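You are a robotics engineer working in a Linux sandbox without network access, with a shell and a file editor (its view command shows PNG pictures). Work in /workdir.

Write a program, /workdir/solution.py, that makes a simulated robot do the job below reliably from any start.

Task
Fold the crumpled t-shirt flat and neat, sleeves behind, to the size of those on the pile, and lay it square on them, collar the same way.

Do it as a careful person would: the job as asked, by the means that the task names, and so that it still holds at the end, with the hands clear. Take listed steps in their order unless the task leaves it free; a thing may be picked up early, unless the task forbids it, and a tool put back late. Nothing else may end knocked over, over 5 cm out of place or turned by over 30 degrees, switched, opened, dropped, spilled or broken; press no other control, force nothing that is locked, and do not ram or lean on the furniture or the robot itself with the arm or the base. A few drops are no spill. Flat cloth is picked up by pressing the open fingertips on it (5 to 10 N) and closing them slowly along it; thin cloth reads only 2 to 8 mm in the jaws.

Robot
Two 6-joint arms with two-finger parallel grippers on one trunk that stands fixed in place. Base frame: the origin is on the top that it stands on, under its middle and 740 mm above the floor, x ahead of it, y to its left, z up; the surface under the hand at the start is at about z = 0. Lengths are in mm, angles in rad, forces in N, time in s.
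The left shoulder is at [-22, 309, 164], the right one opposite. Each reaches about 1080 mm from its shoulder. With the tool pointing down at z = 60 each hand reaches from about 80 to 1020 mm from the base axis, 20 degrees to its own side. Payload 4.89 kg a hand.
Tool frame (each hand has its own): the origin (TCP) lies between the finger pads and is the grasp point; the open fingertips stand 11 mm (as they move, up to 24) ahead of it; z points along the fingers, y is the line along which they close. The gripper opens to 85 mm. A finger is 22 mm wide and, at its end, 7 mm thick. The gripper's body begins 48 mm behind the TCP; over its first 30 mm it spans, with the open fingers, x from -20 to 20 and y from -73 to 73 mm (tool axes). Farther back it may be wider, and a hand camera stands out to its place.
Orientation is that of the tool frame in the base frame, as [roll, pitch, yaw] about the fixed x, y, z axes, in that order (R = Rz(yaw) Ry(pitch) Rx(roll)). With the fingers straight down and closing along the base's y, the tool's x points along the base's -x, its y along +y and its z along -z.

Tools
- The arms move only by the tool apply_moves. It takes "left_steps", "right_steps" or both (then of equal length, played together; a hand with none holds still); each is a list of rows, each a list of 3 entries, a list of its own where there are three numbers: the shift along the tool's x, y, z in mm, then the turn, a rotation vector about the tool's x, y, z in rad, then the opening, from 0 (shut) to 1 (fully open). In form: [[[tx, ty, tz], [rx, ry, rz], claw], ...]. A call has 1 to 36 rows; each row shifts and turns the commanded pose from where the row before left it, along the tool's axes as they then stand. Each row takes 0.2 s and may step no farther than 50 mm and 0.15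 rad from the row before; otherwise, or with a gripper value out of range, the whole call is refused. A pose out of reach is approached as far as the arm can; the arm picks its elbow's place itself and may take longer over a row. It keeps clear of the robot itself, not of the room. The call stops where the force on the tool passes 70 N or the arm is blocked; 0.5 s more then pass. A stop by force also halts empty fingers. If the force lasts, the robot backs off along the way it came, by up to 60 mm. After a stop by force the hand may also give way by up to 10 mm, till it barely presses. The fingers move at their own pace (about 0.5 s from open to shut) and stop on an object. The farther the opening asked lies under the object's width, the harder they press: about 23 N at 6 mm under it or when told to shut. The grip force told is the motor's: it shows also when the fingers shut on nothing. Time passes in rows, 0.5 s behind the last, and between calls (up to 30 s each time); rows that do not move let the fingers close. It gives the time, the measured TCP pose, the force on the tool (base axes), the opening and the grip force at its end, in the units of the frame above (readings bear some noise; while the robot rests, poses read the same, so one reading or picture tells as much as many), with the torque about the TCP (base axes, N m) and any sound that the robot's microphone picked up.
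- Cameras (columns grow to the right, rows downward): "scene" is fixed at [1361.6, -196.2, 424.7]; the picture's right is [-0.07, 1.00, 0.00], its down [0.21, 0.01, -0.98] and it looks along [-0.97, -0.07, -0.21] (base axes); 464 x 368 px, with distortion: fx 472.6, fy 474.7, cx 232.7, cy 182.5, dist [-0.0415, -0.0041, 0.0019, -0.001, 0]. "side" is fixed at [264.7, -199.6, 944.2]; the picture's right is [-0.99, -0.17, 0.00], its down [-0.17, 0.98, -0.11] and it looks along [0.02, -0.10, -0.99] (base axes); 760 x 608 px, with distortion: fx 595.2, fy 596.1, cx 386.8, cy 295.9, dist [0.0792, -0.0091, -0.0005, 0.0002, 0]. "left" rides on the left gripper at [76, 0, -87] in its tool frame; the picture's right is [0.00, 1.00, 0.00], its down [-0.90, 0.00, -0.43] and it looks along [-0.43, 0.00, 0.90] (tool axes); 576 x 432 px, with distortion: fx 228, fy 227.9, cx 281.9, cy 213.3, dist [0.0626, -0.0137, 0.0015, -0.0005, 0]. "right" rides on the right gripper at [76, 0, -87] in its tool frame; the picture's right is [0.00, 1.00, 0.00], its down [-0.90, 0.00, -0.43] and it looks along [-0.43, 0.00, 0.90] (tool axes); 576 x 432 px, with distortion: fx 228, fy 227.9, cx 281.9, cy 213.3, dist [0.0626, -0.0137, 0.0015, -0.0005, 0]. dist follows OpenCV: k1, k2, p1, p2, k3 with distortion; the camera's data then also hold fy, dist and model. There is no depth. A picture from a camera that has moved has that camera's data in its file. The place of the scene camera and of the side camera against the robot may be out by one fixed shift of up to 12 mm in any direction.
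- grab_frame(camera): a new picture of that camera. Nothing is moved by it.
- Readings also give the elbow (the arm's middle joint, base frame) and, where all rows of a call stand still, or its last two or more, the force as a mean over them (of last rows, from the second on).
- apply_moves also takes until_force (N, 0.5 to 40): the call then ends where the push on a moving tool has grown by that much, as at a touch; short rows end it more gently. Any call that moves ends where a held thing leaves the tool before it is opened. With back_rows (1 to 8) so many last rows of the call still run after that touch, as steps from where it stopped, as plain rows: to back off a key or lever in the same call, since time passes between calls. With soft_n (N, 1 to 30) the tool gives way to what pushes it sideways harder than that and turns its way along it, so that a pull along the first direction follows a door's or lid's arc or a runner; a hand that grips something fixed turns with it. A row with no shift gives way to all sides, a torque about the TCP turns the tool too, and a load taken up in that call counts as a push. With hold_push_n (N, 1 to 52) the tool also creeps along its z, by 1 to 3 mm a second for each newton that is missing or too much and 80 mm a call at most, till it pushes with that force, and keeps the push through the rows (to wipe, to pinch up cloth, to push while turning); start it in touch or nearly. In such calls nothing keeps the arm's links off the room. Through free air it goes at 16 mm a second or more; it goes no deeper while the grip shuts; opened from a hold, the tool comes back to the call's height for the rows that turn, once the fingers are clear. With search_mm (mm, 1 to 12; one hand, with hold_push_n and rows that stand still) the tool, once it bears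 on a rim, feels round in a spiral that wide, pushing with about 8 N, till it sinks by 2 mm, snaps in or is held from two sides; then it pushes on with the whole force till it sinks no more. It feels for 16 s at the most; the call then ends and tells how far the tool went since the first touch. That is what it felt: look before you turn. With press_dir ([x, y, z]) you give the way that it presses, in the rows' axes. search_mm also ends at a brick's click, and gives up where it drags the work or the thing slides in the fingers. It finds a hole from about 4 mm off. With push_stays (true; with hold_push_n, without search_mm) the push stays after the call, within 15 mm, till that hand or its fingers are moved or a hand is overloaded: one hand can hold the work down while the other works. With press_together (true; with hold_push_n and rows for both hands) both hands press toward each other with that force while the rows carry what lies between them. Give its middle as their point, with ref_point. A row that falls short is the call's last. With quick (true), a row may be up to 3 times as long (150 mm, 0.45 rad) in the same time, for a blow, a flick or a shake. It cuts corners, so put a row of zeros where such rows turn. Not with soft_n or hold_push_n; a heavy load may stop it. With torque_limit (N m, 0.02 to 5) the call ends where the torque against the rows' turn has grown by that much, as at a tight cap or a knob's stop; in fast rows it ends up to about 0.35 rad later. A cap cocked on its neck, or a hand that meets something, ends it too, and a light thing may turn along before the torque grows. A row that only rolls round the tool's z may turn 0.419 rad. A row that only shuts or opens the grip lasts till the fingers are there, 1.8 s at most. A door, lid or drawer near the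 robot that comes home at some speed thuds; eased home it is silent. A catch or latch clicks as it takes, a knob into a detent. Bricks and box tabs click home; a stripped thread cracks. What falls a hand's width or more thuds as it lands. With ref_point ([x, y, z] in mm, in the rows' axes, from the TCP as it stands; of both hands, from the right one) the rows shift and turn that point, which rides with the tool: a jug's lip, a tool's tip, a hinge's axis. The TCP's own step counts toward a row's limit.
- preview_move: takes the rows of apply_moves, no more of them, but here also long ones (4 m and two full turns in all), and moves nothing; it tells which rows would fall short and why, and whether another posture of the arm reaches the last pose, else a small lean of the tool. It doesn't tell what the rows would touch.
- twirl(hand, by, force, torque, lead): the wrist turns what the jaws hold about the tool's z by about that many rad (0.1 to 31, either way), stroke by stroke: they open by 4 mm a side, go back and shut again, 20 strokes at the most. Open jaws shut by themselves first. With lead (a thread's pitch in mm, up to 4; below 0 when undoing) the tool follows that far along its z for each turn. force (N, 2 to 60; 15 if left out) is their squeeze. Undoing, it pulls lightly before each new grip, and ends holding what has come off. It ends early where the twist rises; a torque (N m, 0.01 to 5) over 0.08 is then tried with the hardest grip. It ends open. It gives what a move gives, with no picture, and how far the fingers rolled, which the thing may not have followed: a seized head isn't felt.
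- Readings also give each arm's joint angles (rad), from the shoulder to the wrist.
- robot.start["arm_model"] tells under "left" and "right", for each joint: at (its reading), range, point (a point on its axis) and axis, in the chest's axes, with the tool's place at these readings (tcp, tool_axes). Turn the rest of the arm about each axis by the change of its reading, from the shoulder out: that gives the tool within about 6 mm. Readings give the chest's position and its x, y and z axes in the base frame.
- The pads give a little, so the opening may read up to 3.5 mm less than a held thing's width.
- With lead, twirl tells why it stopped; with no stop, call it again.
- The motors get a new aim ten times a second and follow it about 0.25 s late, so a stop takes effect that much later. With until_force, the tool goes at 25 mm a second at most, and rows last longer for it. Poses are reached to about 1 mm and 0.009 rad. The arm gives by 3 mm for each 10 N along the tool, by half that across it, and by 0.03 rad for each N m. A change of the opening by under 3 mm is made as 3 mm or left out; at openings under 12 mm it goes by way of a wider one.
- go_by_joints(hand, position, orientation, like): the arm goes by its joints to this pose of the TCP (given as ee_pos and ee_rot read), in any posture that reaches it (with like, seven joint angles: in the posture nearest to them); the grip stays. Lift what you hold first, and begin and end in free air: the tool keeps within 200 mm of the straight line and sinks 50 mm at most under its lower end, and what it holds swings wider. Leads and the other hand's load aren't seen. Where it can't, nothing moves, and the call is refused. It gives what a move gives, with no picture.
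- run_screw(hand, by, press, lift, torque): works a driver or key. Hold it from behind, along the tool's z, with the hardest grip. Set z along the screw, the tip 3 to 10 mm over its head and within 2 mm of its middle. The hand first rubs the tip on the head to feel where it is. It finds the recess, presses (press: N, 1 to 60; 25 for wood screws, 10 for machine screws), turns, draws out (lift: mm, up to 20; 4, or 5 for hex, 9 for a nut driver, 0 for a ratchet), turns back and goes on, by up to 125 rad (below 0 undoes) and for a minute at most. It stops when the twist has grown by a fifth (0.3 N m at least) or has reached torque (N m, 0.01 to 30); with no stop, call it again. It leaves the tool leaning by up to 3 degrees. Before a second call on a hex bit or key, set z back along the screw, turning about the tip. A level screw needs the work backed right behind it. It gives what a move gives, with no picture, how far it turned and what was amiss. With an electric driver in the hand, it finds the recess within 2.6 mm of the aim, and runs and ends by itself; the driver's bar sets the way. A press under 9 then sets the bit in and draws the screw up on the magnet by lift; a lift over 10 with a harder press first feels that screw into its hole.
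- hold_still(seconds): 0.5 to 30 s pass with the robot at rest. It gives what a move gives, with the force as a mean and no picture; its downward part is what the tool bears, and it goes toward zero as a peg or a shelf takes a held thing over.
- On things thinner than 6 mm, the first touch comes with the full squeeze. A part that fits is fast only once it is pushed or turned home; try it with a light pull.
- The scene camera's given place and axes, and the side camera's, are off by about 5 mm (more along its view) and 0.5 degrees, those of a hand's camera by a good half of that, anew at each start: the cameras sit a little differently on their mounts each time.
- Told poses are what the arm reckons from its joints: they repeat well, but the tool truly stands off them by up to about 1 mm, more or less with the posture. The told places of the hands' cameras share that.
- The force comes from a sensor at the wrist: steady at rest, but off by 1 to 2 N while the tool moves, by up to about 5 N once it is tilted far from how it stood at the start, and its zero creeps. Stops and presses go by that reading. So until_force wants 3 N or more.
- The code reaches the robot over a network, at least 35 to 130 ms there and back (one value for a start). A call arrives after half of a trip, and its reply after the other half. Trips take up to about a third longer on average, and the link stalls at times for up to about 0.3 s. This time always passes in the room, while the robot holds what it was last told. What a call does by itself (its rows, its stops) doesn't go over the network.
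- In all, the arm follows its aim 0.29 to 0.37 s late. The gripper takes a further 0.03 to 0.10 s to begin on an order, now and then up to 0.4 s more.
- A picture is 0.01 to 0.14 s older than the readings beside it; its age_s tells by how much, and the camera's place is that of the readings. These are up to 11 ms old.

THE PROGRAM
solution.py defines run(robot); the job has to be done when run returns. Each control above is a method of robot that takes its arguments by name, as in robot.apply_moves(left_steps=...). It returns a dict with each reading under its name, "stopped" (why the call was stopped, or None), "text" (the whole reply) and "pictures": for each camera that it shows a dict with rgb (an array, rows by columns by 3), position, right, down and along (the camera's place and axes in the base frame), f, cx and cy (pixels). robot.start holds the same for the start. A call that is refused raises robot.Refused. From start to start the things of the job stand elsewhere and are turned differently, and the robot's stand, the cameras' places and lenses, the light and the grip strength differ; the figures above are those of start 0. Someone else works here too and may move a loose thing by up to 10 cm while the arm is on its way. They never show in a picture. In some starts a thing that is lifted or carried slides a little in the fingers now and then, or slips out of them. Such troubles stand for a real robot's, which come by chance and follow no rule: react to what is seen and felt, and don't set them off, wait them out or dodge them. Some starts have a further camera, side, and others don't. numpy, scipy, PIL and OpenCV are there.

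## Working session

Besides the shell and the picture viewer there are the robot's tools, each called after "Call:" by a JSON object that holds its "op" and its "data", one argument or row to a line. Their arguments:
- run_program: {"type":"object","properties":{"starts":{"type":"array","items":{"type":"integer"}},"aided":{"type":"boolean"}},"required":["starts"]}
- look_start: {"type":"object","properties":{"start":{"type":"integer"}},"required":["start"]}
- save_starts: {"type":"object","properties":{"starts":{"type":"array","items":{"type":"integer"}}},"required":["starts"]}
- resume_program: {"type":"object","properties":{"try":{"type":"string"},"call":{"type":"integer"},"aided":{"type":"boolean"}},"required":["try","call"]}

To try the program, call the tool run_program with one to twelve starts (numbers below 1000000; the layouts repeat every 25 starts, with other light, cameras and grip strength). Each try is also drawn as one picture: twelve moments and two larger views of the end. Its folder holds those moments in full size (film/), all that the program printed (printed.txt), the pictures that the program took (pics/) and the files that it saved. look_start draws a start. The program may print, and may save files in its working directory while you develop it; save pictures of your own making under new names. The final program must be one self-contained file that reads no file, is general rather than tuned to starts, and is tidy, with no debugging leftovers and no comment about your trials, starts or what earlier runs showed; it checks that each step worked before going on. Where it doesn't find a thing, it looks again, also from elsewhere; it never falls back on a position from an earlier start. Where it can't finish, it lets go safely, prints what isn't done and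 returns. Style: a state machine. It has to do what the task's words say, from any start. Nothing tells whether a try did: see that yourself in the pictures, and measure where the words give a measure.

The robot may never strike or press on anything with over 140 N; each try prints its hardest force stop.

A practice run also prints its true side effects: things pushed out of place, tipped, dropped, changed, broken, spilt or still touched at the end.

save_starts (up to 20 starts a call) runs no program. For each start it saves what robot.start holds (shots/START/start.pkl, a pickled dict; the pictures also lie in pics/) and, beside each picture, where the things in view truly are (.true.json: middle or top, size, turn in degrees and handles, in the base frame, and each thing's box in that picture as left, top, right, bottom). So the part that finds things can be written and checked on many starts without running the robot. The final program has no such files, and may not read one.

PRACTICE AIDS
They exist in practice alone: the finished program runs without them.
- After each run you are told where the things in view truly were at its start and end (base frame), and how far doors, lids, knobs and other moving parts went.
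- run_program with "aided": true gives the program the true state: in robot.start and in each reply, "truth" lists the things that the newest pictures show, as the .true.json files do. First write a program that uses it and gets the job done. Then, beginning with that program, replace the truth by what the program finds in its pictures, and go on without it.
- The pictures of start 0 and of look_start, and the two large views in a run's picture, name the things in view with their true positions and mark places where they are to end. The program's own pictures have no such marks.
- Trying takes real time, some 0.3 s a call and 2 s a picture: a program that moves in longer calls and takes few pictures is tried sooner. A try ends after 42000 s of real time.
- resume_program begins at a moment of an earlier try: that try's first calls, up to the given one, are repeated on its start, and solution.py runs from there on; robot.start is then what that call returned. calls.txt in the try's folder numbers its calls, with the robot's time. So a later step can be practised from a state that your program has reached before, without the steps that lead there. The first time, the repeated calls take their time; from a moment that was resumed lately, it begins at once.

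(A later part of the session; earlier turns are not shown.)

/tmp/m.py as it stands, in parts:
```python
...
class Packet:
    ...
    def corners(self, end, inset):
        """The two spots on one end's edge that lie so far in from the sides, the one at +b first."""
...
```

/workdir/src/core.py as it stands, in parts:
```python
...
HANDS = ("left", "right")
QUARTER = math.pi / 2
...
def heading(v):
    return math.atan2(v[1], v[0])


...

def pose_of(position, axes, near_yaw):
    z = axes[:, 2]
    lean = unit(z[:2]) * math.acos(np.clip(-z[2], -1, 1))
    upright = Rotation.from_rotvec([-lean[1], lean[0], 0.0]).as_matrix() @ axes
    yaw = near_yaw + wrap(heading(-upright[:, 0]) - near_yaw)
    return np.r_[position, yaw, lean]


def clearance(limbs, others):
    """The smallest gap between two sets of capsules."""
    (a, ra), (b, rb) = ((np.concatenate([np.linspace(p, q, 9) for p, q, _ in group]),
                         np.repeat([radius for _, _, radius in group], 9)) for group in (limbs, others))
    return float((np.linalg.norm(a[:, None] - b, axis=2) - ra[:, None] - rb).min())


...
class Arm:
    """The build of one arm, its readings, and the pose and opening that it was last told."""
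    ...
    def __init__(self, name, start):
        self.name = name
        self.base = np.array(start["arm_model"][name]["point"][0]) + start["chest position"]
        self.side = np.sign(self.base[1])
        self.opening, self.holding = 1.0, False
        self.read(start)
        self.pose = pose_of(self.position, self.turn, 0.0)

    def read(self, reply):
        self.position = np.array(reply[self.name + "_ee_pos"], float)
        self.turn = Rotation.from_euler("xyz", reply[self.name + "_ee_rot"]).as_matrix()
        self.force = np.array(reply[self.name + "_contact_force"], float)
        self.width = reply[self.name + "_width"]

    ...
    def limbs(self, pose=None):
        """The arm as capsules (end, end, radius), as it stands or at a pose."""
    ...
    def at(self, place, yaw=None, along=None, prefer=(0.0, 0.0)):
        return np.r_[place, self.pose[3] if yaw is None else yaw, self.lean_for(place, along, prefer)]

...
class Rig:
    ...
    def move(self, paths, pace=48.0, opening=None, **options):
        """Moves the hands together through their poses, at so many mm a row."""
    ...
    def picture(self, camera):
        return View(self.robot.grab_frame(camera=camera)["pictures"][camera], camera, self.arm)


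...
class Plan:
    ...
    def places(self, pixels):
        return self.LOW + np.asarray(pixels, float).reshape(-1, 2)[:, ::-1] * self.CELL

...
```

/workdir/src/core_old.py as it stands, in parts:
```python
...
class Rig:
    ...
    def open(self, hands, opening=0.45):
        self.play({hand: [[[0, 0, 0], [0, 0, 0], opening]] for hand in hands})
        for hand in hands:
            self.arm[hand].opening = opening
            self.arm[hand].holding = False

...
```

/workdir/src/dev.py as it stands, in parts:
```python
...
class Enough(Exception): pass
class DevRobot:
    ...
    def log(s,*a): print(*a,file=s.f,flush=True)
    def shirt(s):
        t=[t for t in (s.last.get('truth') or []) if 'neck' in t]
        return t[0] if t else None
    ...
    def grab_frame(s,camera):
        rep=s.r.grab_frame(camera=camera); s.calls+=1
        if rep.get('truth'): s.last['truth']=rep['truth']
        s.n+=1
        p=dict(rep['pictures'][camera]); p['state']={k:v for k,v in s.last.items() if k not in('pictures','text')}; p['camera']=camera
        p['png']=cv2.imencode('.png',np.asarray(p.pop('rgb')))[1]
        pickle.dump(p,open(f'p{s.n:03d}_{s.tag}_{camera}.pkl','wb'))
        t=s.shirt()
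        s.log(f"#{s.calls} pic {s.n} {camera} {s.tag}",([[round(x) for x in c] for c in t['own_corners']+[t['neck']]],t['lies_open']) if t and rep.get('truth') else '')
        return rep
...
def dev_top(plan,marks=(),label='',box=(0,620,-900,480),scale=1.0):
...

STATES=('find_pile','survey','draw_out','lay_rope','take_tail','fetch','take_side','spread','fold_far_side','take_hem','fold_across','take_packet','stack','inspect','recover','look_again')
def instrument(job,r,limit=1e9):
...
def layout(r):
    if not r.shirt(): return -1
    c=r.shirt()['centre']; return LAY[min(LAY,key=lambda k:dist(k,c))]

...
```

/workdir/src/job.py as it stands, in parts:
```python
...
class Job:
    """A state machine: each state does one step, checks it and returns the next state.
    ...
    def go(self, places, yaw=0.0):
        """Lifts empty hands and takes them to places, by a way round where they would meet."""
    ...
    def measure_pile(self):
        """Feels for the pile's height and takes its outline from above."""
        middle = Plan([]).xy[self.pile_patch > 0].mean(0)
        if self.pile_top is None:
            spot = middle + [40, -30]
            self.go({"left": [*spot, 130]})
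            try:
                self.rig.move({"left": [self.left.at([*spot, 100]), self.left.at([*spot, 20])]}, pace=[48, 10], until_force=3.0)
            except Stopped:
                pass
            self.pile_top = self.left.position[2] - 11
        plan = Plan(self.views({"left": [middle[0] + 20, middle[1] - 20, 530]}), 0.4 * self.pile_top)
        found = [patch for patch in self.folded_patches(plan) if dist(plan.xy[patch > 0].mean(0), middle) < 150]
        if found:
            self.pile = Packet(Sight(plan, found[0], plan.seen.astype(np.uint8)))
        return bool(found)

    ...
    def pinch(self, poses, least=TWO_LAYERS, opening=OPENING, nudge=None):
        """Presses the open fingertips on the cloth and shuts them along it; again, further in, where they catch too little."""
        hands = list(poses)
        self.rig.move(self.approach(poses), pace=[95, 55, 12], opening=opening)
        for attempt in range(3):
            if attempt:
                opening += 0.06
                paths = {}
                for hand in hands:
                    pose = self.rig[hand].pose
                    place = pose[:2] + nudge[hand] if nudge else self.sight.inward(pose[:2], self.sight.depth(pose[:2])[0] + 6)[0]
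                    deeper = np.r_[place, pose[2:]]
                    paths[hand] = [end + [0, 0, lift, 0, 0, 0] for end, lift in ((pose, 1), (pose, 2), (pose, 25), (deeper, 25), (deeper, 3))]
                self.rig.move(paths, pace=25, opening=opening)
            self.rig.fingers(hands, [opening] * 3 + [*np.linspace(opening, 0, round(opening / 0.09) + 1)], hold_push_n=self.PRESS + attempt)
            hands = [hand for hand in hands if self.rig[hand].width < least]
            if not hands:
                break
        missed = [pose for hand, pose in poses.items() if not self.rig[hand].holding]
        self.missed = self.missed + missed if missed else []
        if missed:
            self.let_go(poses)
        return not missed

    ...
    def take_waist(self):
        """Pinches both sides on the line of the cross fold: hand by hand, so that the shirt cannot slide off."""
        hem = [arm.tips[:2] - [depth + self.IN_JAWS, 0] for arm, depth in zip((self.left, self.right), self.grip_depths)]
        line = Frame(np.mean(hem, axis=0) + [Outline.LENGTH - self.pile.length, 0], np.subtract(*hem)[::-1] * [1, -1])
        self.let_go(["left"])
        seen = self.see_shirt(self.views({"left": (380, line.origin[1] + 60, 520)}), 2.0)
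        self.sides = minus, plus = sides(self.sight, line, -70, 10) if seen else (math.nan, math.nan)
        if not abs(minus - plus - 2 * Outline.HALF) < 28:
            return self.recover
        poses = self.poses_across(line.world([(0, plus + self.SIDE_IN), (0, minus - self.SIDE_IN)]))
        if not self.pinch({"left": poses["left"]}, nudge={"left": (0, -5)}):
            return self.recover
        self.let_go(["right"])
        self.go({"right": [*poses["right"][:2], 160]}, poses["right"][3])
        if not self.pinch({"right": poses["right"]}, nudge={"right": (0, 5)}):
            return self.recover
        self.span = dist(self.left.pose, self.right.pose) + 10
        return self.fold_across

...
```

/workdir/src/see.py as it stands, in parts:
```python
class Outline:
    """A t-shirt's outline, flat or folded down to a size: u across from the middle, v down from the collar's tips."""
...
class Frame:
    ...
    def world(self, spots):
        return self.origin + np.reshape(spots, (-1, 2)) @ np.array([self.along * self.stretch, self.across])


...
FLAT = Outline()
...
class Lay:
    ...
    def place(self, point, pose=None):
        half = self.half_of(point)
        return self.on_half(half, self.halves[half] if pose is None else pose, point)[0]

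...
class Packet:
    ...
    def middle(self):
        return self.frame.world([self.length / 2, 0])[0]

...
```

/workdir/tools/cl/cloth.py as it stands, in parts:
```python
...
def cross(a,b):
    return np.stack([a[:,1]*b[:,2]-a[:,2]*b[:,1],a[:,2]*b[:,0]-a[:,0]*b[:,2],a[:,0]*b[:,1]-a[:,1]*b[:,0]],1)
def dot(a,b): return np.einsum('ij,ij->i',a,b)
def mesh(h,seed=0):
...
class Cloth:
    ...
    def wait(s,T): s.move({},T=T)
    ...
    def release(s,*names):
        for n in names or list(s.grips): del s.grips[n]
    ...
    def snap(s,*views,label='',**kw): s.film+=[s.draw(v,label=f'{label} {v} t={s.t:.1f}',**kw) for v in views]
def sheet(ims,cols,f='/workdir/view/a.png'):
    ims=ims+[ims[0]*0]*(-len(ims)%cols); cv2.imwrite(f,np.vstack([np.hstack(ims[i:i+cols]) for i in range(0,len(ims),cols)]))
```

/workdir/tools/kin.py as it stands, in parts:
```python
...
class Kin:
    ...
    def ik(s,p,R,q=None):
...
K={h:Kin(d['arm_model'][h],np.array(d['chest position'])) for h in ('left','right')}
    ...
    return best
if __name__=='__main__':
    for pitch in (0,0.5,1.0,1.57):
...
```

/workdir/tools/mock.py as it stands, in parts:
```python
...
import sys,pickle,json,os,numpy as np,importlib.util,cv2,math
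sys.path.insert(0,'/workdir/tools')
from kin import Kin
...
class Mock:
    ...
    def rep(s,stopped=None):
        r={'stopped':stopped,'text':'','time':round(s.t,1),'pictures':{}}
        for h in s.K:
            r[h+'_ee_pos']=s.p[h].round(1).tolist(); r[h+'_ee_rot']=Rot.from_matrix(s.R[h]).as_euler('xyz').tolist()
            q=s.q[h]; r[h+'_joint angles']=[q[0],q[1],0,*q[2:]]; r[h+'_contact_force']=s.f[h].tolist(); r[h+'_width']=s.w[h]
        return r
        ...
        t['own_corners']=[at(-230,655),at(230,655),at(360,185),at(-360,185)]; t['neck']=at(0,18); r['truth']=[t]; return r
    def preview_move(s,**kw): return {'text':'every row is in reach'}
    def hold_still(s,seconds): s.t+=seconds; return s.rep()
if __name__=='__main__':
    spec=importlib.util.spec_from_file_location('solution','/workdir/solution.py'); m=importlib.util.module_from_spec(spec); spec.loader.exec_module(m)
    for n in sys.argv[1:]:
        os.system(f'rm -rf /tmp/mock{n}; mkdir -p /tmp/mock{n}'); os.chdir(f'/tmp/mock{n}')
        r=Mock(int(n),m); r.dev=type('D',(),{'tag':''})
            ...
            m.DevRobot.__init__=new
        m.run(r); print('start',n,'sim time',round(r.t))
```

```bash
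cd /workdir; python - <<'E'
s=open('src/dev.py').read()
a=s.index("STATES=(");b=s.index("LAY={")
new='''STATES=('find_pile','survey','draw_out','lay_rope','take_tail','spread','take_shoulders','show_hem','take_hem','lay_by_hem','take_waist','fold_across','take_side','stack','inspect','recover','unstack','mend')
def instrument(job,r,limit=1e9):
    count=[0]
    def wrapped(name,f):
        def g():
            r.tag=name
            if r.last.get('time',0)>limit and name in('draw_out','take_shoulders','lay_rope'): raise Enough()
            r.log('--',name,'at call',r.calls); sight,pile=job.sight,job.pile
            nxt=None
            try: nxt=f()
            finally:
              try:
               if job.sight is not None and job.sight is not sight:
                count[0]+=1; mk=[]; to=getattr(nxt,'tag',None); lab=f"{count[0]} t={r.last.get('time')} {name}>{to}"
                t=r.shirt(); S=job.sight
                if t: mk+=[(n,c,(0,255,255)) for n,c in zip(['HR','HL','SL','SR','N'],t['own_corners']+[t['neck']])]
                lay=job.lay
                if name=='survey' and lay:
                    O=FLAT.corners; O=np.concatenate([np.linspace(a,b,20) for a,b in zip(O,np.roll(O,-1,0))])
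                    mk.append(([lay.place(p) for p in O],(0,255,0)))
                    lab+=f' mis {lay.misfit:.2f} signs {np.round(getattr(S,"signs",0))} over {job.turned_over} {job.drawer}'
                    r.log('   halves',lay.halves.round(2).tolist(),lay.crease.stretch,'span',job.span)
                if to in('draw_out','take_shoulders'): mk+=[(h[0],p,(255,255,255)) for h,p in job.poses.items()]
                elif name!='survey': mk+=[(h[0],job.rig[h].pose,(255,255,255)) for h in HANDS if job.rig[h].holding]
                if name=='take_hem' and hasattr(job,'hem'):
                    e=job.hem; lab+=f' w {e.width:.0f} st {e.straight:.0f} at {e.frame.origin.round()} {math.degrees(heading(-e.frame.along)):.1f}'
                    mk.append((e.frame.world([(0,-236),(0,236),(75,236),(75,-236)]),(0,255,0)))
                if name=='take_waist': lab+=f' sides {np.round(getattr(job,"sides",0))} depths {np.round(job.grip_depths)}'
                if name=='take_side' and job.doubled:
                    d=job.doubled; lab+=f' w {d.fold.width:.0f} st {d.fold.straight:.0f} l {d.length:.0f} sk {d.skew:.3f} as {d.aside:.0f} mis {d.misfit:.1f} sg {np.round(getattr(S,"signs",0))}'
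                    mk.append((d.places(Outline(472,d.length).corners),(0,255,0)))
                    r.log('   fold',d.fold.frame.origin.round(),round(math.degrees(heading(d.fold.frame.along)),1))
                if name=='inspect' and getattr(job,'packet',None):
                    s=job.packet; lab+=f' w {s.width:.0f} l {s.length:.0f} bulge {s.bulge:.0f} mis {s.misfit:.1f} at {s.middle.round()} {math.degrees(heading(s.frame.along)):.1f}'
                    mk.append((s.frame.world(Outline(s.width,s.length).corners[:,::-1]),(0,255,0)))
                if job.pile: mk.append((job.pile.frame.world(Outline(job.pile.width,job.pile.length).corners[:,::-1]),(0,128,255)))
                r.log('  ',lab); cv2.imwrite(f'v{count[0]:02d}.jpg',dev_top(job.sight.plan,mk,lab))
               if job.pile is not pile:
                p=job.pile; r.log('   pile',p.frame.world([p.length/2,0]).round(),round(math.degrees(heading(p.frame.along)),1),round(p.width),round(p.length),'top',job.pile_top,'edge',job.edge)
              except Exception:
                import traceback; r.log('DEVBUG',traceback.format_exc())
            return nxt
        g.tag=name
        return g
    for name in STATES:
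        if hasattr(job,name): setattr(job,name,wrapped(name,getattr(job,name)))
'''
open('src/dev.py','w').write(s[:a]+new+s[b:])
E
cat > src/e11.py <<'E'

def run(robot):
    r=DevRobot(robot); r.log(time.ctime()); r.limit=215
    job=Job(r); k=layout(r)
    r.log('layout',k)
    def watch():
        if r.tag in('fold_across','stack'):
            for c in ('right','left','scene'): r.grab_frame(camera=c)
    job.watch=watch
    job.is_square=lambda d: d.fold.straight>150 and d.misfit<12 and abs(d.length-job.pile.length)<50
    def inspect():
        x,y=job.pile.middle
        job.go({"left": [x+20,y-20,530], "right": [470,-150,330,QUARTER]})
        r.hold_still(seconds=1.0)
        for c in ('left','right','scene'): r.grab_frame(camera=c)
        r.log('FINAL',r.shirt())
    job.inspect=inspect
    instrument(job,r,limit=110)
    try: job.run()
    except (Enough,GiveUp) as e: r.log('END',repr(e))
    except Exception:
        import traceback; r.log(traceback.format_exc()); print('crash')
    r.log(time.ctime())
E
cat > tools/mock4.py <<'E'
"""Stand-in for the robot: kinematics, clearances and the small cloth model, with pictures."""
import sys; sys.path.insert(0,'/workdir/tools/cl'); sys.path.insert(0,'/workdir/tools')
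from cloth import Cloth,sheet,cross
import pickle,json,os,numpy as np,importlib.util,cv2,math,time
from kin import Kin
from scipy.spatial.transform import Rotation as Rot
def nrm(v): return v/np.linalg.norm(v)
def heap(n,centre,kw):
    f=f'/tmp/heap{n}.pkl'
    if os.path.exists(f): return pickle.load(open(f,'rb'))
    rng=np.random.default_rng(n); c=Cloth(**kw); c.edge=5000
    a=rng.uniform(-.4,.4)+math.pi/2; c.place(np.array(centre)-330*np.array([math.cos(a),math.sin(a)]),a,True)
    C=np.array(centre)
    for u,v in((150,600),(-150,100),(-190,520),(250,200)):
        p=c.at(u,v); c.pinch('L',p,0.,36,1); c.wait(0.3); q=C+(p[:2]-C)*0.3
        c.move({'L':(*q,25)},500); c.release(); c.wait(0.1)
    c.wait(0.3); c.x[:,:2]+=C-c.x[:,:2].mean(0); c.edge=550.; pickle.dump(c,open(f,'wb')); return c
class Mock:
    class Refused(Exception): pass
    def __init__(s,n,m):
        d=pickle.load(open(f'/workdir/shots/{n%40}/start.pkl','rb')); s.start=d; s.m=m; s.n=0
        d['truth']=json.load(open(f'/workdir/shots/{n%40}/pics/000_side.true.json'))['things']
        s.K={h:Kin(d['arm_model'][h],np.array(d['chest position'])) for h in('left','right')}
        s.q={h:s.K[h].at.copy() for h in s.K}; s.p={h:np.array(d[h+'_ee_pos']) for h in s.K}; s.R={h:Rot.from_euler('xyz',d[h+'_ee_rot']).as_matrix() for h in s.K}
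        s.w={h:85. for h in s.K}; s.t=0; s.arms={h:m.Arm(h,d) for h in s.K}
        t=[t for t in d['truth'] if 'neck' in t][0]
        s.c=heap(n,t['centre'][:2],dict(Lg=(14,11)[n%2],mut=(0.5,0.45)[n%2])); s.pile=np.array([161,244 if n%40%25 in(9,20) else 294.]); s.f={h:np.zeros(3) for h in s.K}
        s.c.boxes=[(165,533,s.pile[1]-141,s.pile[1]+141,38)]; s.uv={}; s.rest=0
    def rep(s,stopped=None):
        r={'stopped':stopped,'text':'','time':round(s.t,1),'pictures':{}}
        for h in s.K:
            r[h+'_ee_pos']=s.p[h].round(1).tolist(); r[h+'_ee_rot']=Rot.from_matrix(s.R[h]).as_euler('xyz').tolist()
            q=s.q[h]; r[h+'_joint angles']=[q[0],q[1],0,*q[2:]]; r[h+'_contact_force']=s.f[h].tolist(); r[h+'_width']=s.w[h]
        return r
    def target(s,h):
        p=s.m.pose_of(s.p[h],s.R[h],s.c.grips[h]['pose'][3]); p[:3]+=24*s.R[h][:,2]; p[2]=max(p[2],2); return p
    def apply_moves(s,**kw):
        k=3 if kw.get('quick') else 1; c=s.c
        ns=[len(kw[h+'_steps']) for h in s.K if h+'_steps' in kw]; assert len(set(ns))==1 and 1<=ns[0]<=36
        s.t+=0.2*ns[0]+0.8+(1 if 'hold_push_n' in kw else 0)
        bad={h:[] for h in s.K}; near=(999,); pole=(999,); back=(999,); stopped=None; touch={}; freed=False; low=(999,)
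        for i in range(ns[0]):
            for h in s.K:
                if h+'_steps' not in kw: continue
                d,rv,o=kw[h+'_steps'][i]
                assert np.linalg.norm(d)<=50*k+1e-6 and np.linalg.norm(rv)<=0.15*k and 0<=o<=1,(d,rv,o)
                s.p[h]=s.p[h]+s.R[h]@d; s.R[h]=s.R[h]@Rot.from_rotvec(rv).as_matrix()
                if o>0:
                    s.w[h]=round(o*85,1)
                    if h in c.grips: c.release(h); freed=True
                elif 'hold_push_n' in kw:
                    s.p[h]=s.p[h]+s.R[h][:,2]*(s.p[h][2]/-s.R[h][2,2]-25); tip=s.p[h]+24*s.R[h][:,2]; p=s.m.pose_of(s.p[h],s.R[h],0.)
                    try: g=c.pinch(h,tip,p[3],kw[h+'_steps'][0][2]*85); s.w[h]=2.9*len(g); s.uv[h]=np.array(g[0]); print('  pinch',round(s.t),s.dev.tag,h,tip[:2].round(),g)
                    except IndexError: s.w[h]=0.; print('  MISS',s.dev.tag,h,tip.round())
                s.q[h],e=s.K[h].ik(s.p[h],s.R[h],s.q[h])
                W=s.p[h]-242*s.R[h][:,2]; rr=np.linalg.norm((W-s.K[h].pt[0])[:2])
                if e>2 or rr<np.interp(s.p[h][2],[300,600],[258,170]) or abs(np.sin(s.q[h][4]))<0.25: bad[h].append((s.p[h].round().tolist(),round(e),round(rr),s.q[h].round(2).tolist()))
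                if 'until_force' in kw and s.p[h][2]<59: stopped='touch'; s.p[h][2]=49
            if c.grips and any(h+'_steps' in kw for h in c.grips) and 'hold_push_n' not in kw: c.move({h:s.target(h) for h in c.grips},T=0.2)
            r=s.rep()
            for a in s.arms.values(): a.read(r)
            L={h:a.limbs() for h,a in s.arms.items()}
            near=min(near,(round(s.m.clearance(L['left'],L['right'])),i,s.p['left'].round().tolist(),s.p['right'].round().tolist()))
            for h in L:
                pole=min(pole,(round(s.m.clearance(L[h],[(np.array([0,0,0.]),np.array([0,0,60.]),45),(np.array([-60,0,105.]),np.array([45,0,105.]),33),(np.array([0,0,100.]),np.array([-120,0,800.]),18)])),h,s.p[h].round().tolist()))
                back=min(back,(round(min(min(a[0],b[0])-r for a,b,r in L[h])),h,s.p[h].round().tolist()))
                for j,(a,b,rad) in enumerate(L[h][:9]):
                    e=b-a; t=np.clip((c.x-a)@e/(e@e),0,1); dd=(np.linalg.norm(c.x-a-t[:,None]*e,axis=1)-rad).min()
                    if dd<touch.get((h,j),(0,))[0]: touch[h,j]=(round(dd),i)
                for j,(a,b,rad) in enumerate(L[h][3:10]):
                    for q in(a,b):
                        if q[0]<560: low=min(low,(round(q[2]-rad-(38 if abs(q[0]-349)<200 and abs(q[1]-s.pile[1])<160 else 0)),h,j+3,i))
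            if stopped: break
        if c.grips or freed: c.wait(0.7 if not freed else 1.0)
        s.f={h:np.zeros(3) for h in s.K}
        if len(c.grips)==2:
            A,B=s.p['left'][:2],s.p['right'][:2]; T=max(0,np.linalg.norm(A-B)-np.linalg.norm(s.uv['left']-s.uv['right'])+30)*0.12; u=np.r_[nrm(A-B),0]; s.f={'left':-T*u,'right':T*u}
        for h in s.K:
            if bad[h]: print('  REACH',round(s.t),s.dev.tag,h,len(bad[h]),bad[h][0],bad[h][-1])
        if near[0]<35: print('  ARMS',round(s.t),s.dev.tag,near)
        if back[0]<-238: print('  BACK',round(s.t),s.dev.tag,back)
        if pole[0]<25: print('  POLE',round(s.t),s.dev.tag,pole)
        if low[0]<12: print('  LOW',round(s.t),s.dev.tag,low)
        if touch: print('  TOUCH',round(s.t),s.dev.tag,touch)
        if freed or(c.grips and ns[0]>8 and 'hold_push_n' not in kw): c.snap('top' if freed else 'front',label=s.dev.tag,centre=(350,-100,200),span=1200,size=330)
        return s.rep(stopped)
    def grab_frame(s,camera):
        p=dict(s.start['pictures'][camera]); c=s.c
        if camera in s.K:
            R=s.R[camera]; p['position']=s.p[camera]+R@[76,0,-87]; p['right']=R@[0,1,0]; p['down']=R@[-.903,0,-.43]; p['along']=R@[-.43,0,.903]; p['dist']=np.zeros(5)
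            fy=p.get('fy',p['f']); v,u=np.mgrid[:432,:576]; ray=((u-p['cx'])/p['f'])[...,None]*p['right']+((v-p['cy'])/fy)[...,None]*p['down']+p['along']
            def px(P): return np.round((np.asarray(P)[...,::-1]+[1200,400])/2).astype('i4')
            tex=np.full((700,1100,3),(205,198,178),'u1'); tex[475:]=(120,125,128)
            pl=np.zeros((700,1100),'u1'); cv2.fillPoly(pl,[px(s.pile+s.m.Outline(272,358).corners[:,::-1]+[6,0])],1)
            def hit(z):
                P=p['position']-ray*((p['position'][2]-z)/np.minimum(ray[...,2:],-1e-3)); return ((P[...,1]+1200)/2).astype('f4'),((P[...,0]+400)/2).astype('f4')
            im=cv2.remap(tex,*hit(0),1,borderValue=(120,125,128)); im[cv2.remap(pl,*hit(29),0)>0]=(58,92,145)
            loc=(c.x-p['position'])@np.array([p['right'],p['down'],p['along']]).T; Z=np.maximum(loc[:,2],1)
            P=np.c_[loc[:,0]/Z*p['f']+p['cx'],loc[:,1]/Z*fy+p['cy'],1/Z]; zb=np.zeros((432,576))
            X=c.x[c.T]; n=cross(X[:,1]-X[:,0],X[:,2]-X[:,0]); n/=np.linalg.norm(n,axis=1)[:,None]+1e-9; f=np.einsum('ij,ij->i',n,p['position']-X[:,0])
            lit=0.6+0.45*np.abs(n@[0.3,-0.25,0.92]); tab=(ray[...,2]<0)&(hit(0)[1]<475)
            for t,(a,b,d) in enumerate(P[c.T]):
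                if max(a[2],b[2],d[2])>1/30: continue
                lo=np.maximum(np.floor(np.minimum(np.minimum(a,b),d)[:2]).astype(int),0); hi=np.minimum(np.ceil(np.maximum(np.maximum(a,b),d)[:2]).astype(int)+1,[576,432])
                den=(b[0]-a[0])*(d[1]-a[1])-(d[0]-a[0])*(b[1]-a[1])
                if abs(den)<1e-6 or (hi<=lo).any(): continue
                yy,xx=np.mgrid[lo[1]:hi[1],lo[0]:hi[0]]; w1=((xx-a[0])*(d[1]-a[1])-(d[0]-a[0])*(yy-a[1]))/den; w2=((b[0]-a[0])*(yy-a[1])-(xx-a[0])*(b[1]-a[1]))/den
                z=a[2]+w1*(b[2]-a[2])+w2*(d[2]-a[2]); m=(w1>=0)&(w2>=0)&(w1+w2<=1)&(z>zb[yy,xx])
                if X[t,:,2].max()<-5: m&=~tab[yy,xx]
                U=c.uv[c.T[t]]; uv=U[0]+w1[m][:,None]*(U[1]-U[0])+w2[m][:,None]*(U[2]-U[0]); col=np.tile(np.array((58,92,145.))*lit[t],(len(uv),1))
                if f[t]<0:
                    col[(abs(uv[:,0]+60)<40)&(abs(uv[:,1]-189)<12)]=(200,200,200)
                    col[abs(np.hypot(uv[:,0]/84,(uv[:,1]-5)/90)-1)<0.02]*=0.85
                zb[yy[m],xx[m]]=z[m]; im[yy[m],xx[m]]=np.clip(col,0,255)
            p['rgb']=im
        r=s.rep(); r['pictures']={camera:p}
        t=dict([t for t in s.start['truth'] if 'neck' in t][0]); at=lambda u,v:c.at(u,v).round().tolist()
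        t={'centre':t['centre'],'lies_open':0,'own_corners':[at(-236,660),at(236,660),at(365,185),at(-365,185)],'neck':at(0,17),'box':[c.x.min(0).round().tolist(),c.x.max(0).round().tolist()]}; r['truth']=[t]; return r
    def preview_move(s,**kw): return {'text':'every row is in reach'}
    def hold_still(s,seconds): s.t+=seconds; s.c.wait(min(seconds,1)); return s.rep()
def load(f='/workdir/build.py'):
    spec=importlib.util.spec_from_file_location('solution',f); m=importlib.util.module_from_spec(spec); sys.modules['solution']=m; spec.loader.exec_module(m); return m
if __name__=='__main__':
    m=load(); n=sys.argv[1]; d=f'/tmp/mock{n}'
    if len(sys.argv)>2:
        # resume from the saved beginning of a state
        r,saved=pickle.load(open(f'{d}/{sys.argv[2]}.st','rb')); r.m=m
    else: os.system(f'rm -rf {d}; mkdir -p {d}'); r=Mock(int(n),m); saved=None
    os.chdir(d); r.dev=type('D',(),{'tag':''})
    init=m.DevRobot.__init__
    def new(self,robot): init(self,robot); robot.dev=self
    m.DevRobot.__init__=new
    def run(job,state=None):
        if saved:
            rob=job.rig.robot; job.__dict__.update(saved); job.rig.robot=rob; state=getattr(job,sys.argv[2]); rob.last.update(r.rep())
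        state=state or job.find_pile
        while state:
            rob,dev=job.rig.robot,r.dev; job.rig.robot=r.m=r.dev=None
            pickle.dump((r,{k:v for k,v in job.__dict__.items() if not callable(v) and not k.isupper()}),open(f'{state.tag}.st','wb')); job.rig.robot,r.m,r.dev=rob,m,dev
            t=time.process_time()
            try: state=state()
            except m.Stopped: state=job.recover
            print('>',round(r.t),getattr(state,'tag',None),flush=True)
    m.Job.run=run
    t=time.time(); m.run(r); print('start',n,'sim time',round(r.t),'real',round(time.time()-t))
    r.c.snap('top','under','side','front',size=330,span=480); sheet(r.c.film,6,f'{d}/film.png')
E
cat > tools/b.sh <<'E'
cd /workdir; cat src/core.py src/see.py src/job.py src/dev.py src/${1:-e11}.py > build.py
E
sh tools/b.sh; (timeout 570 python tools/mock4.py 0 > /tmp/m0.txt 2>&1 & timeout 570 python tools/mock4.py 1 > /tmp/m1.txt 2>&1; wait); cat /tmp/m0.txt /tmp/m1.txt; grep -v '^#' /tmp/mock0/log.txt | tail -30;  grep -v '^#' /tmp/mock1/log.txt | tail -30
```

```text
> 9 survey
> 10 draw_out
  TOUCH 15 draw_out {('right', 7): (-2, 8)}
  pinch 19 draw_out right [416. -34.] [[-64.0, 628.0], [-116.0, 613.0]]
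  TOUCH 19 draw_out {('right', 7): (-6, 8)}
> 19 lay_rope
> 25 take_tail
  TOUCH 28 take_tail {('left', 7): (-3, 9)}
  pinch 31 take_tail left [ 398. -240.] [[120.0, 64.0]]
  TOUCH 31 take_tail {('left', 7): (-7, 8)}
> 31 spread
> 41 survey
> 44 draw_out
  pinch 52 draw_out right [ 202. -124.] [[172.0, 85.0], [72.0, 35.0]]
> 52 lay_rope
  TOUCH 56 lay_rope {('right', 0): (-5, 4)}
> 59 take_tail
  pinch 65 take_tail left [ 348. -312.] [[-236.0, 628.0], [-182.0, 639.0]]
> 65 spread
  TOUCH 77 spread {('right', 0): (-24, 22)}
  TOUCH 78 spread {('right', 0): (-25, 0)}
> 78 survey
  TOUCH 81 survey {('right', 0): (-40, 0)}
> 81 draw_out
  TOUCH 83 draw_out {('right', 0): (-40, 0)}
  TOUCH 86 draw_out {('right', 0): (-40, 0)}
  pinch 89 draw_out right [ 155. -193.] [[-236.0, 596.0], [-182.0, 596.0], [-172.0, 660.0]]
  TOUCH 89 draw_out {('right', 0): (-40, 0)}
> 89 lay_rope
  TOUCH 92 lay_rope {('right', 0): (-32, 3)}
> 95 take_tail
  pinch 102 take_tail left [ 390. -312.] [[86.0, 69.0], [165.0, 94.0], [159.0, 47.0], [63.0, 14.0]]
> 102 spread
> 114 survey
> 117 draw_out
start 0 sim time 117 real 90
> 9 survey
> 10 draw_out
  pinch 19 draw_out right [328.  14.] [[32.0, 660.0], [-4.0, 562.0], [-47.0, 507.0]]
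  TOUCH 19 draw_out {('right', 7): (-3, 8)}
> 19 lay_rope
> 25 take_tail
  pinch 32 take_tail left [ 360. -384.] [[348.0, 189.0]]
> 32 spread
> 44 survey
  TOUCH 47 survey {('right', 0): (-2, 0)}
> 47 draw_out
  TOUCH 49 draw_out {('right', 0): (-2, 0)}
  TOUCH 51 draw_out {('right', 0): (-2, 0)}
  pinch 54 draw_out right [ 189. -289.] [[247.0, 128.0]]
  TOUCH 54 draw_out {('right', 0): (-2, 0)}
> 54 lay_rope
  TOUCH 57 lay_rope {('right', 0): (-1, 0)}
> 60 take_tail
  pinch 67 take_tail left [ 430. -264.] [[-223.0, 562.0]]
> 67 spread
> 78 survey
> 81 draw_out
  BACK 83 draw_out (-239, 'right', [224.0, -254.0, 374.0])
  pinch 89 draw_out right [ 182. -124.] [[-207.0, 632.0]]
> 89 lay_rope
> 95 take_tail
  pinch 102 take_tail left [ 344. -218.] [[22.0, 14.0], [79.0, 20.0]]
> 102 spread
> 113 survey
  TOUCH 116 survey {('right', 0): (0, 10)}
> 116 draw_out
start 1 sim time 116 real 86
-- find_pile at call 0
   pile [[348. 294.]] -0.0 277 365 top 38.0 edge 550.0
-- survey at call 7
   1 t=10.4 survey>draw_out
-- draw_out at call 10
-- lay_rope at call 13
-- take_tail at call 15
   2 t=31.4 take_tail>spread
-- spread at call 18
-- survey at call 22
   halves [[0.39, 34.0, 361.0], [0.39, -7.0, 337.0]] 0.97 span 628.0942136995747
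   3 t=44.4 survey>draw_out mis 0.42 signs [4. 0.] over True right
-- draw_out at call 25
-- lay_rope at call 28
-- take_tail at call 30
   4 t=65.0 take_tail>spread
-- spread at call 33
-- survey at call 40
   halves [[-2.84, -41.0, 325.0], [-2.84, 46.0, 325.0]] 1.0 span 708.4510117052085
   5 t=81.2 survey>draw_out mis 0.63 signs 0 over True right
-- draw_out at call 43
-- lay_rope at call 46
-- take_tail at call 48
   6 t=101.8 take_tail>spread
-- spread at call 51
-- survey at call 57
   halves [[0.0, 21.0, 305.0], [0.0, -21.0, 305.0]] 0.97 span 652.5974549138986
   7 t=117.0 survey>draw_out mis 0.92 signs 0 over True right
END Enough()
Tue Dec 29 19:58:48 2026
-- find_pile at call 0
   pile [[348. 294.]] -0.0 277 365 top 38.0 edge 550.0
-- survey at call 7
   1 t=10.4 survey>draw_out
-- draw_out at call 10
-- lay_rope at call 13
-- take_tail at call 15
   2 t=31.6 take_tail>spread
-- spread at call 18
-- survey at call 24
   halves [[0.7, 99.0, 293.0], [0.7, 99.0, 293.0]] 1.0 span 588.4226667452518
   3 t=46.8 survey>draw_out mis 0.62 signs 0 over False right
-- draw_out at call 27
-- lay_rope at call 30
-- take_tail at call 32
   4 t=67.0 take_tail>spread
-- spread at call 35
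-- survey at call 40
   halves [[-2.03, 59.0, 261.0], [-2.07, 59.0, 313.0]] 0.97 span 653.3204584522792
   5 t=81.0 survey>draw_out mis 0.78 signs 0 over False right
-- draw_out at call 43
-- lay_rope at call 46
-- take_tail at call 48
   6 t=101.6 take_tail>spread
-- spread at call 51
-- survey at call 56
   halves [[-3.16, 7.0, 349.0], [-3.16, 7.0, 349.0]] 0.97 span 682.5220962075522
   7 t=115.8 survey>draw_out mis 0.87 signs 0 over False right
END Enough()
Tue Dec 29 19:58:44 2026
```

```bash
cd /workdir; python - <<'E'
s=open('tools/mock4.py').read()
s=s.replace("                    try: g=c.pinch(h,tip","""                    if s.dev.tag=='draw_out' and s.n==0:
                        s.n=1; c.place((0,0),2.2,True); c.x[:,:2]+=tip[:2]-c.at(222,520+s.k*25)[:2]; c.x[:,0]=np.minimum(c.x[:,0],9999); c.edge=900.; s.late=1
                    try: g=c.pinch(h,tip""")
s=s.replace("        if c.grips or freed: c.wait","        if s.p['right'][2]>700: c.edge=550.\n        if c.grips or freed: c.wait")
s=s.replace("s.start=d; s.m=m; s.n=0","s.start=d; s.m=m; s.n=0; s.k=n%4")
open('tools/mock4.py','w').write(s)
E
cat > tools/mm.sh <<'E'
# mm.sh STATE|- n1 n2 : run the mock on two starts
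cd /workdir; st=$1; shift; [ $st = - ] && st=
for n in "$@"; do timeout 280 python tools/mock4.py $n $st > /tmp/m$n.txt 2>&1 & done; wait
for n in "$@"; do grep -v "TOUCH.*{('[a-z]*', 7): ([-0-9, ]*)}" /tmp/m$n.txt; grep -v '^#\|^--' /tmp/mock$n/log.txt | tail -22; done
E
sh tools/mm.sh - 0 1
```

```text
> 9 survey
> 10 draw_out
  pinch 19 draw_out right [416. -34.] [[222.0, 525.0]]
> 19 lay_rope
> 25 take_tail
  pinch 32 take_tail left [ 458. -194.] [[-308.0, 167.0], [-277.0, 120.0]]
> 32 spread
> 42 survey
> 45 take_shoulders
  ARMS 48 take_shoulders (31, 8, [292.0, -184.0, 70.0], [477.0, -582.0, 70.0])
  pinch 52 take_shoulders left [ 292. -184.] [[-143.0, 78.0]]
  pinch 52 take_shoulders right [ 477. -582.] [[306.0, 158.0]]
> 52 show_hem
  TOUCH 61 show_hem {('right', 1): (-22, 23), ('right', 2): (-2, 23), ('right', 0): (-2, 24)}
> 62 take_hem
  pinch 71 take_hem left [470. -15.] [[-215.0, 649.0], [-215.0, 617.0]]
  pinch 71 take_hem right [ 376. -435.] [[215.0, 639.0]]
> 71 lay_by_hem
> 79 take_waist
  pinch 89 take_waist left [404.  89.] [[-215.0, 373.0]]
  pinch 97 take_waist right [ 404. -339.] [[215.0, 383.0]]
> 97 fold_across
> 106 take_side
  pinch 120 take_side left [ 468. -121.] [[-178.0, 56.0], [-129.0, 80.0], [-129.0, 660.0]]
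  pinch 120 take_side right [ 210. -126.] [[-118.0, 355.0], [-107.0, 405.0], [-139.0, 405.0]]
> 120 stack
  ARMS 135 stack (-9, 35, [251.0, 301.0, 177.0], [506.0, 305.0, 179.0])
  TOUCH 135 stack {('left', 1): (-20, 16), ('left', 2): (-8, 16)}
  ARMS 137 stack (7, 0, [249.0, 280.0, 158.0], [506.0, 283.0, 160.0])
> 138 inspect
> 142 None
start 0 sim time 142 real 100
Tue Dec 29 19:59:02 2026
layout 0
   pile [[348. 294.]] -0.0 277 365 top 38.0 edge 550.0
   1 t=10.4 survey>draw_out
   2 t=31.6 take_tail>spread
   halves [[0.91, 35.0, 351.0], [0.95, 19.0, 322.0]] 0.97 span 459.5051379052001
   3 t=44.6 survey>take_shoulders mis 0.19 signs [  11. 1824.] over False left
   4 t=70.8 take_hem>lay_by_hem w 468 st 466 at [ 443. -229.] -12.6
   5 t=97.4 take_waist>fold_across sides [ 238. -228.] depths [21. 21.]
   fold [ 185. -246.] -1.8
   6 t=120.0 take_side>stack w 471 st 478 l 355 sk 0.050 as -22 mis 3.8 sg [   7. 1892.]
   pile [[347. 294.]] 0.0 277 363 top 38.0 edge 550.0
FINAL {'centre': [309.0, -197.0, 16.0], 'lies_open': 0, 'own_corners': [[264.0, 255.0, 41.0], [359.0, 316.0, 63.0], [409.0, 322.0, 48.0], [351.0, 338.0, 63.0]], 'neck': [204.0, 289.0, 40.0], 'box': [[185.0, 150.0, 22.0], [548.0, 438.0, 89.0]]}
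Tue Dec 29 20:00:42 2026
> 9 survey
> 10 draw_out
  pinch 19 draw_out right [328.  14.] [[222.0, 546.0]]
> 19 lay_rope
> 25 take_tail
  pinch 31 take_tail left [ 456. -192.] [[-348.0, 189.0]]
> 31 spread
> 41 survey
> 44 take_shoulders
  ARMS 47 take_shoulders (29, 8, [287.0, -184.0, 70.0], [519.0, -586.0, 70.0])
  pinch 51 take_shoulders left [ 287. -184.] [[-218.0, 105.0]]
  pinch 51 take_shoulders right [ 519. -586.] [[257.0, 138.0]]
> 51 show_hem
  TOUCH 60 show_hem {('right', 1): (-21, 23), ('right', 0): (-6, 22), ('right', 2): (0, 23)}
> 61 take_hem
  pinch 70 take_hem left [410.  14.] [[-215.0, 628.0]]
  pinch 70 take_hem right [ 386. -415.] [[215.0, 639.0]]
> 70 lay_by_hem
> 78 take_waist
  pinch 88 take_waist left [404.  87.] [[-215.0, 373.0]]
  pinch 97 take_waist right [ 404. -341.] [[215.0, 373.0]]
> 97 fold_across
> 105 take_side
  pinch 120 take_side left [463. -99.] [[-150.0, 85.0], [-139.0, 660.0], [-172.0, 660.0]]
  pinch 120 take_side right [ 211. -101.] [[-150.0, 351.0], [-129.0, 405.0], [-161.0, 405.0]]
> 120 stack
  ARMS 134 stack (-1, 34, [258.0, 299.0, 177.0], [509.0, 305.0, 179.0])
  ARMS 136 stack (29, 0, [256.0, 259.0, 140.0], [510.0, 262.0, 141.0])
> 137 inspect
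> 141 None
start 1 sim time 141 real 97
Tue Dec 29 19:59:02 2026
layout 1
   pile [[348. 294.]] -0.0 277 365 top 38.0 edge 550.0
   1 t=10.4 survey>draw_out
   2 t=31.0 take_tail>spread
   halves [[0.93, 64.0, 365.0], [0.95, 63.0, 339.0]] 0.97 span 472.73257648798386
   3 t=44.0 survey>take_shoulders mis 0.19 signs [  12. 1952.] over False left
   4 t=70.2 take_hem>lay_by_hem w 468 st 478 at [ 419. -202.] -3.2
   5 t=96.8 take_waist>fold_across sides [ 240. -226.] depths [21. 21.]
   fold [ 186. -243.] -1.5
   6 t=119.6 take_side>stack w 468 st 478 l 362 sk 0.032 as 1 mis 1.5 sg [  12. 1992.]
   pile [[347. 294.]] 0.0 277 363 top 38.0 edge 550.0
FINAL {'centre': [304.0, -154.0, 16.0], 'lies_open': 0, 'own_corners': [[261.0, 237.0, 40.0], [358.0, 325.0, 59.0], [375.0, 213.0, 40.0], [350.0, 339.0, 63.0]], 'neck': [227.0, 323.0, 41.0], 'box': [[193.0, 154.0, 35.0], [537.0, 438.0, 105.0]]}
Tue Dec 29 20:00:40 2026
```

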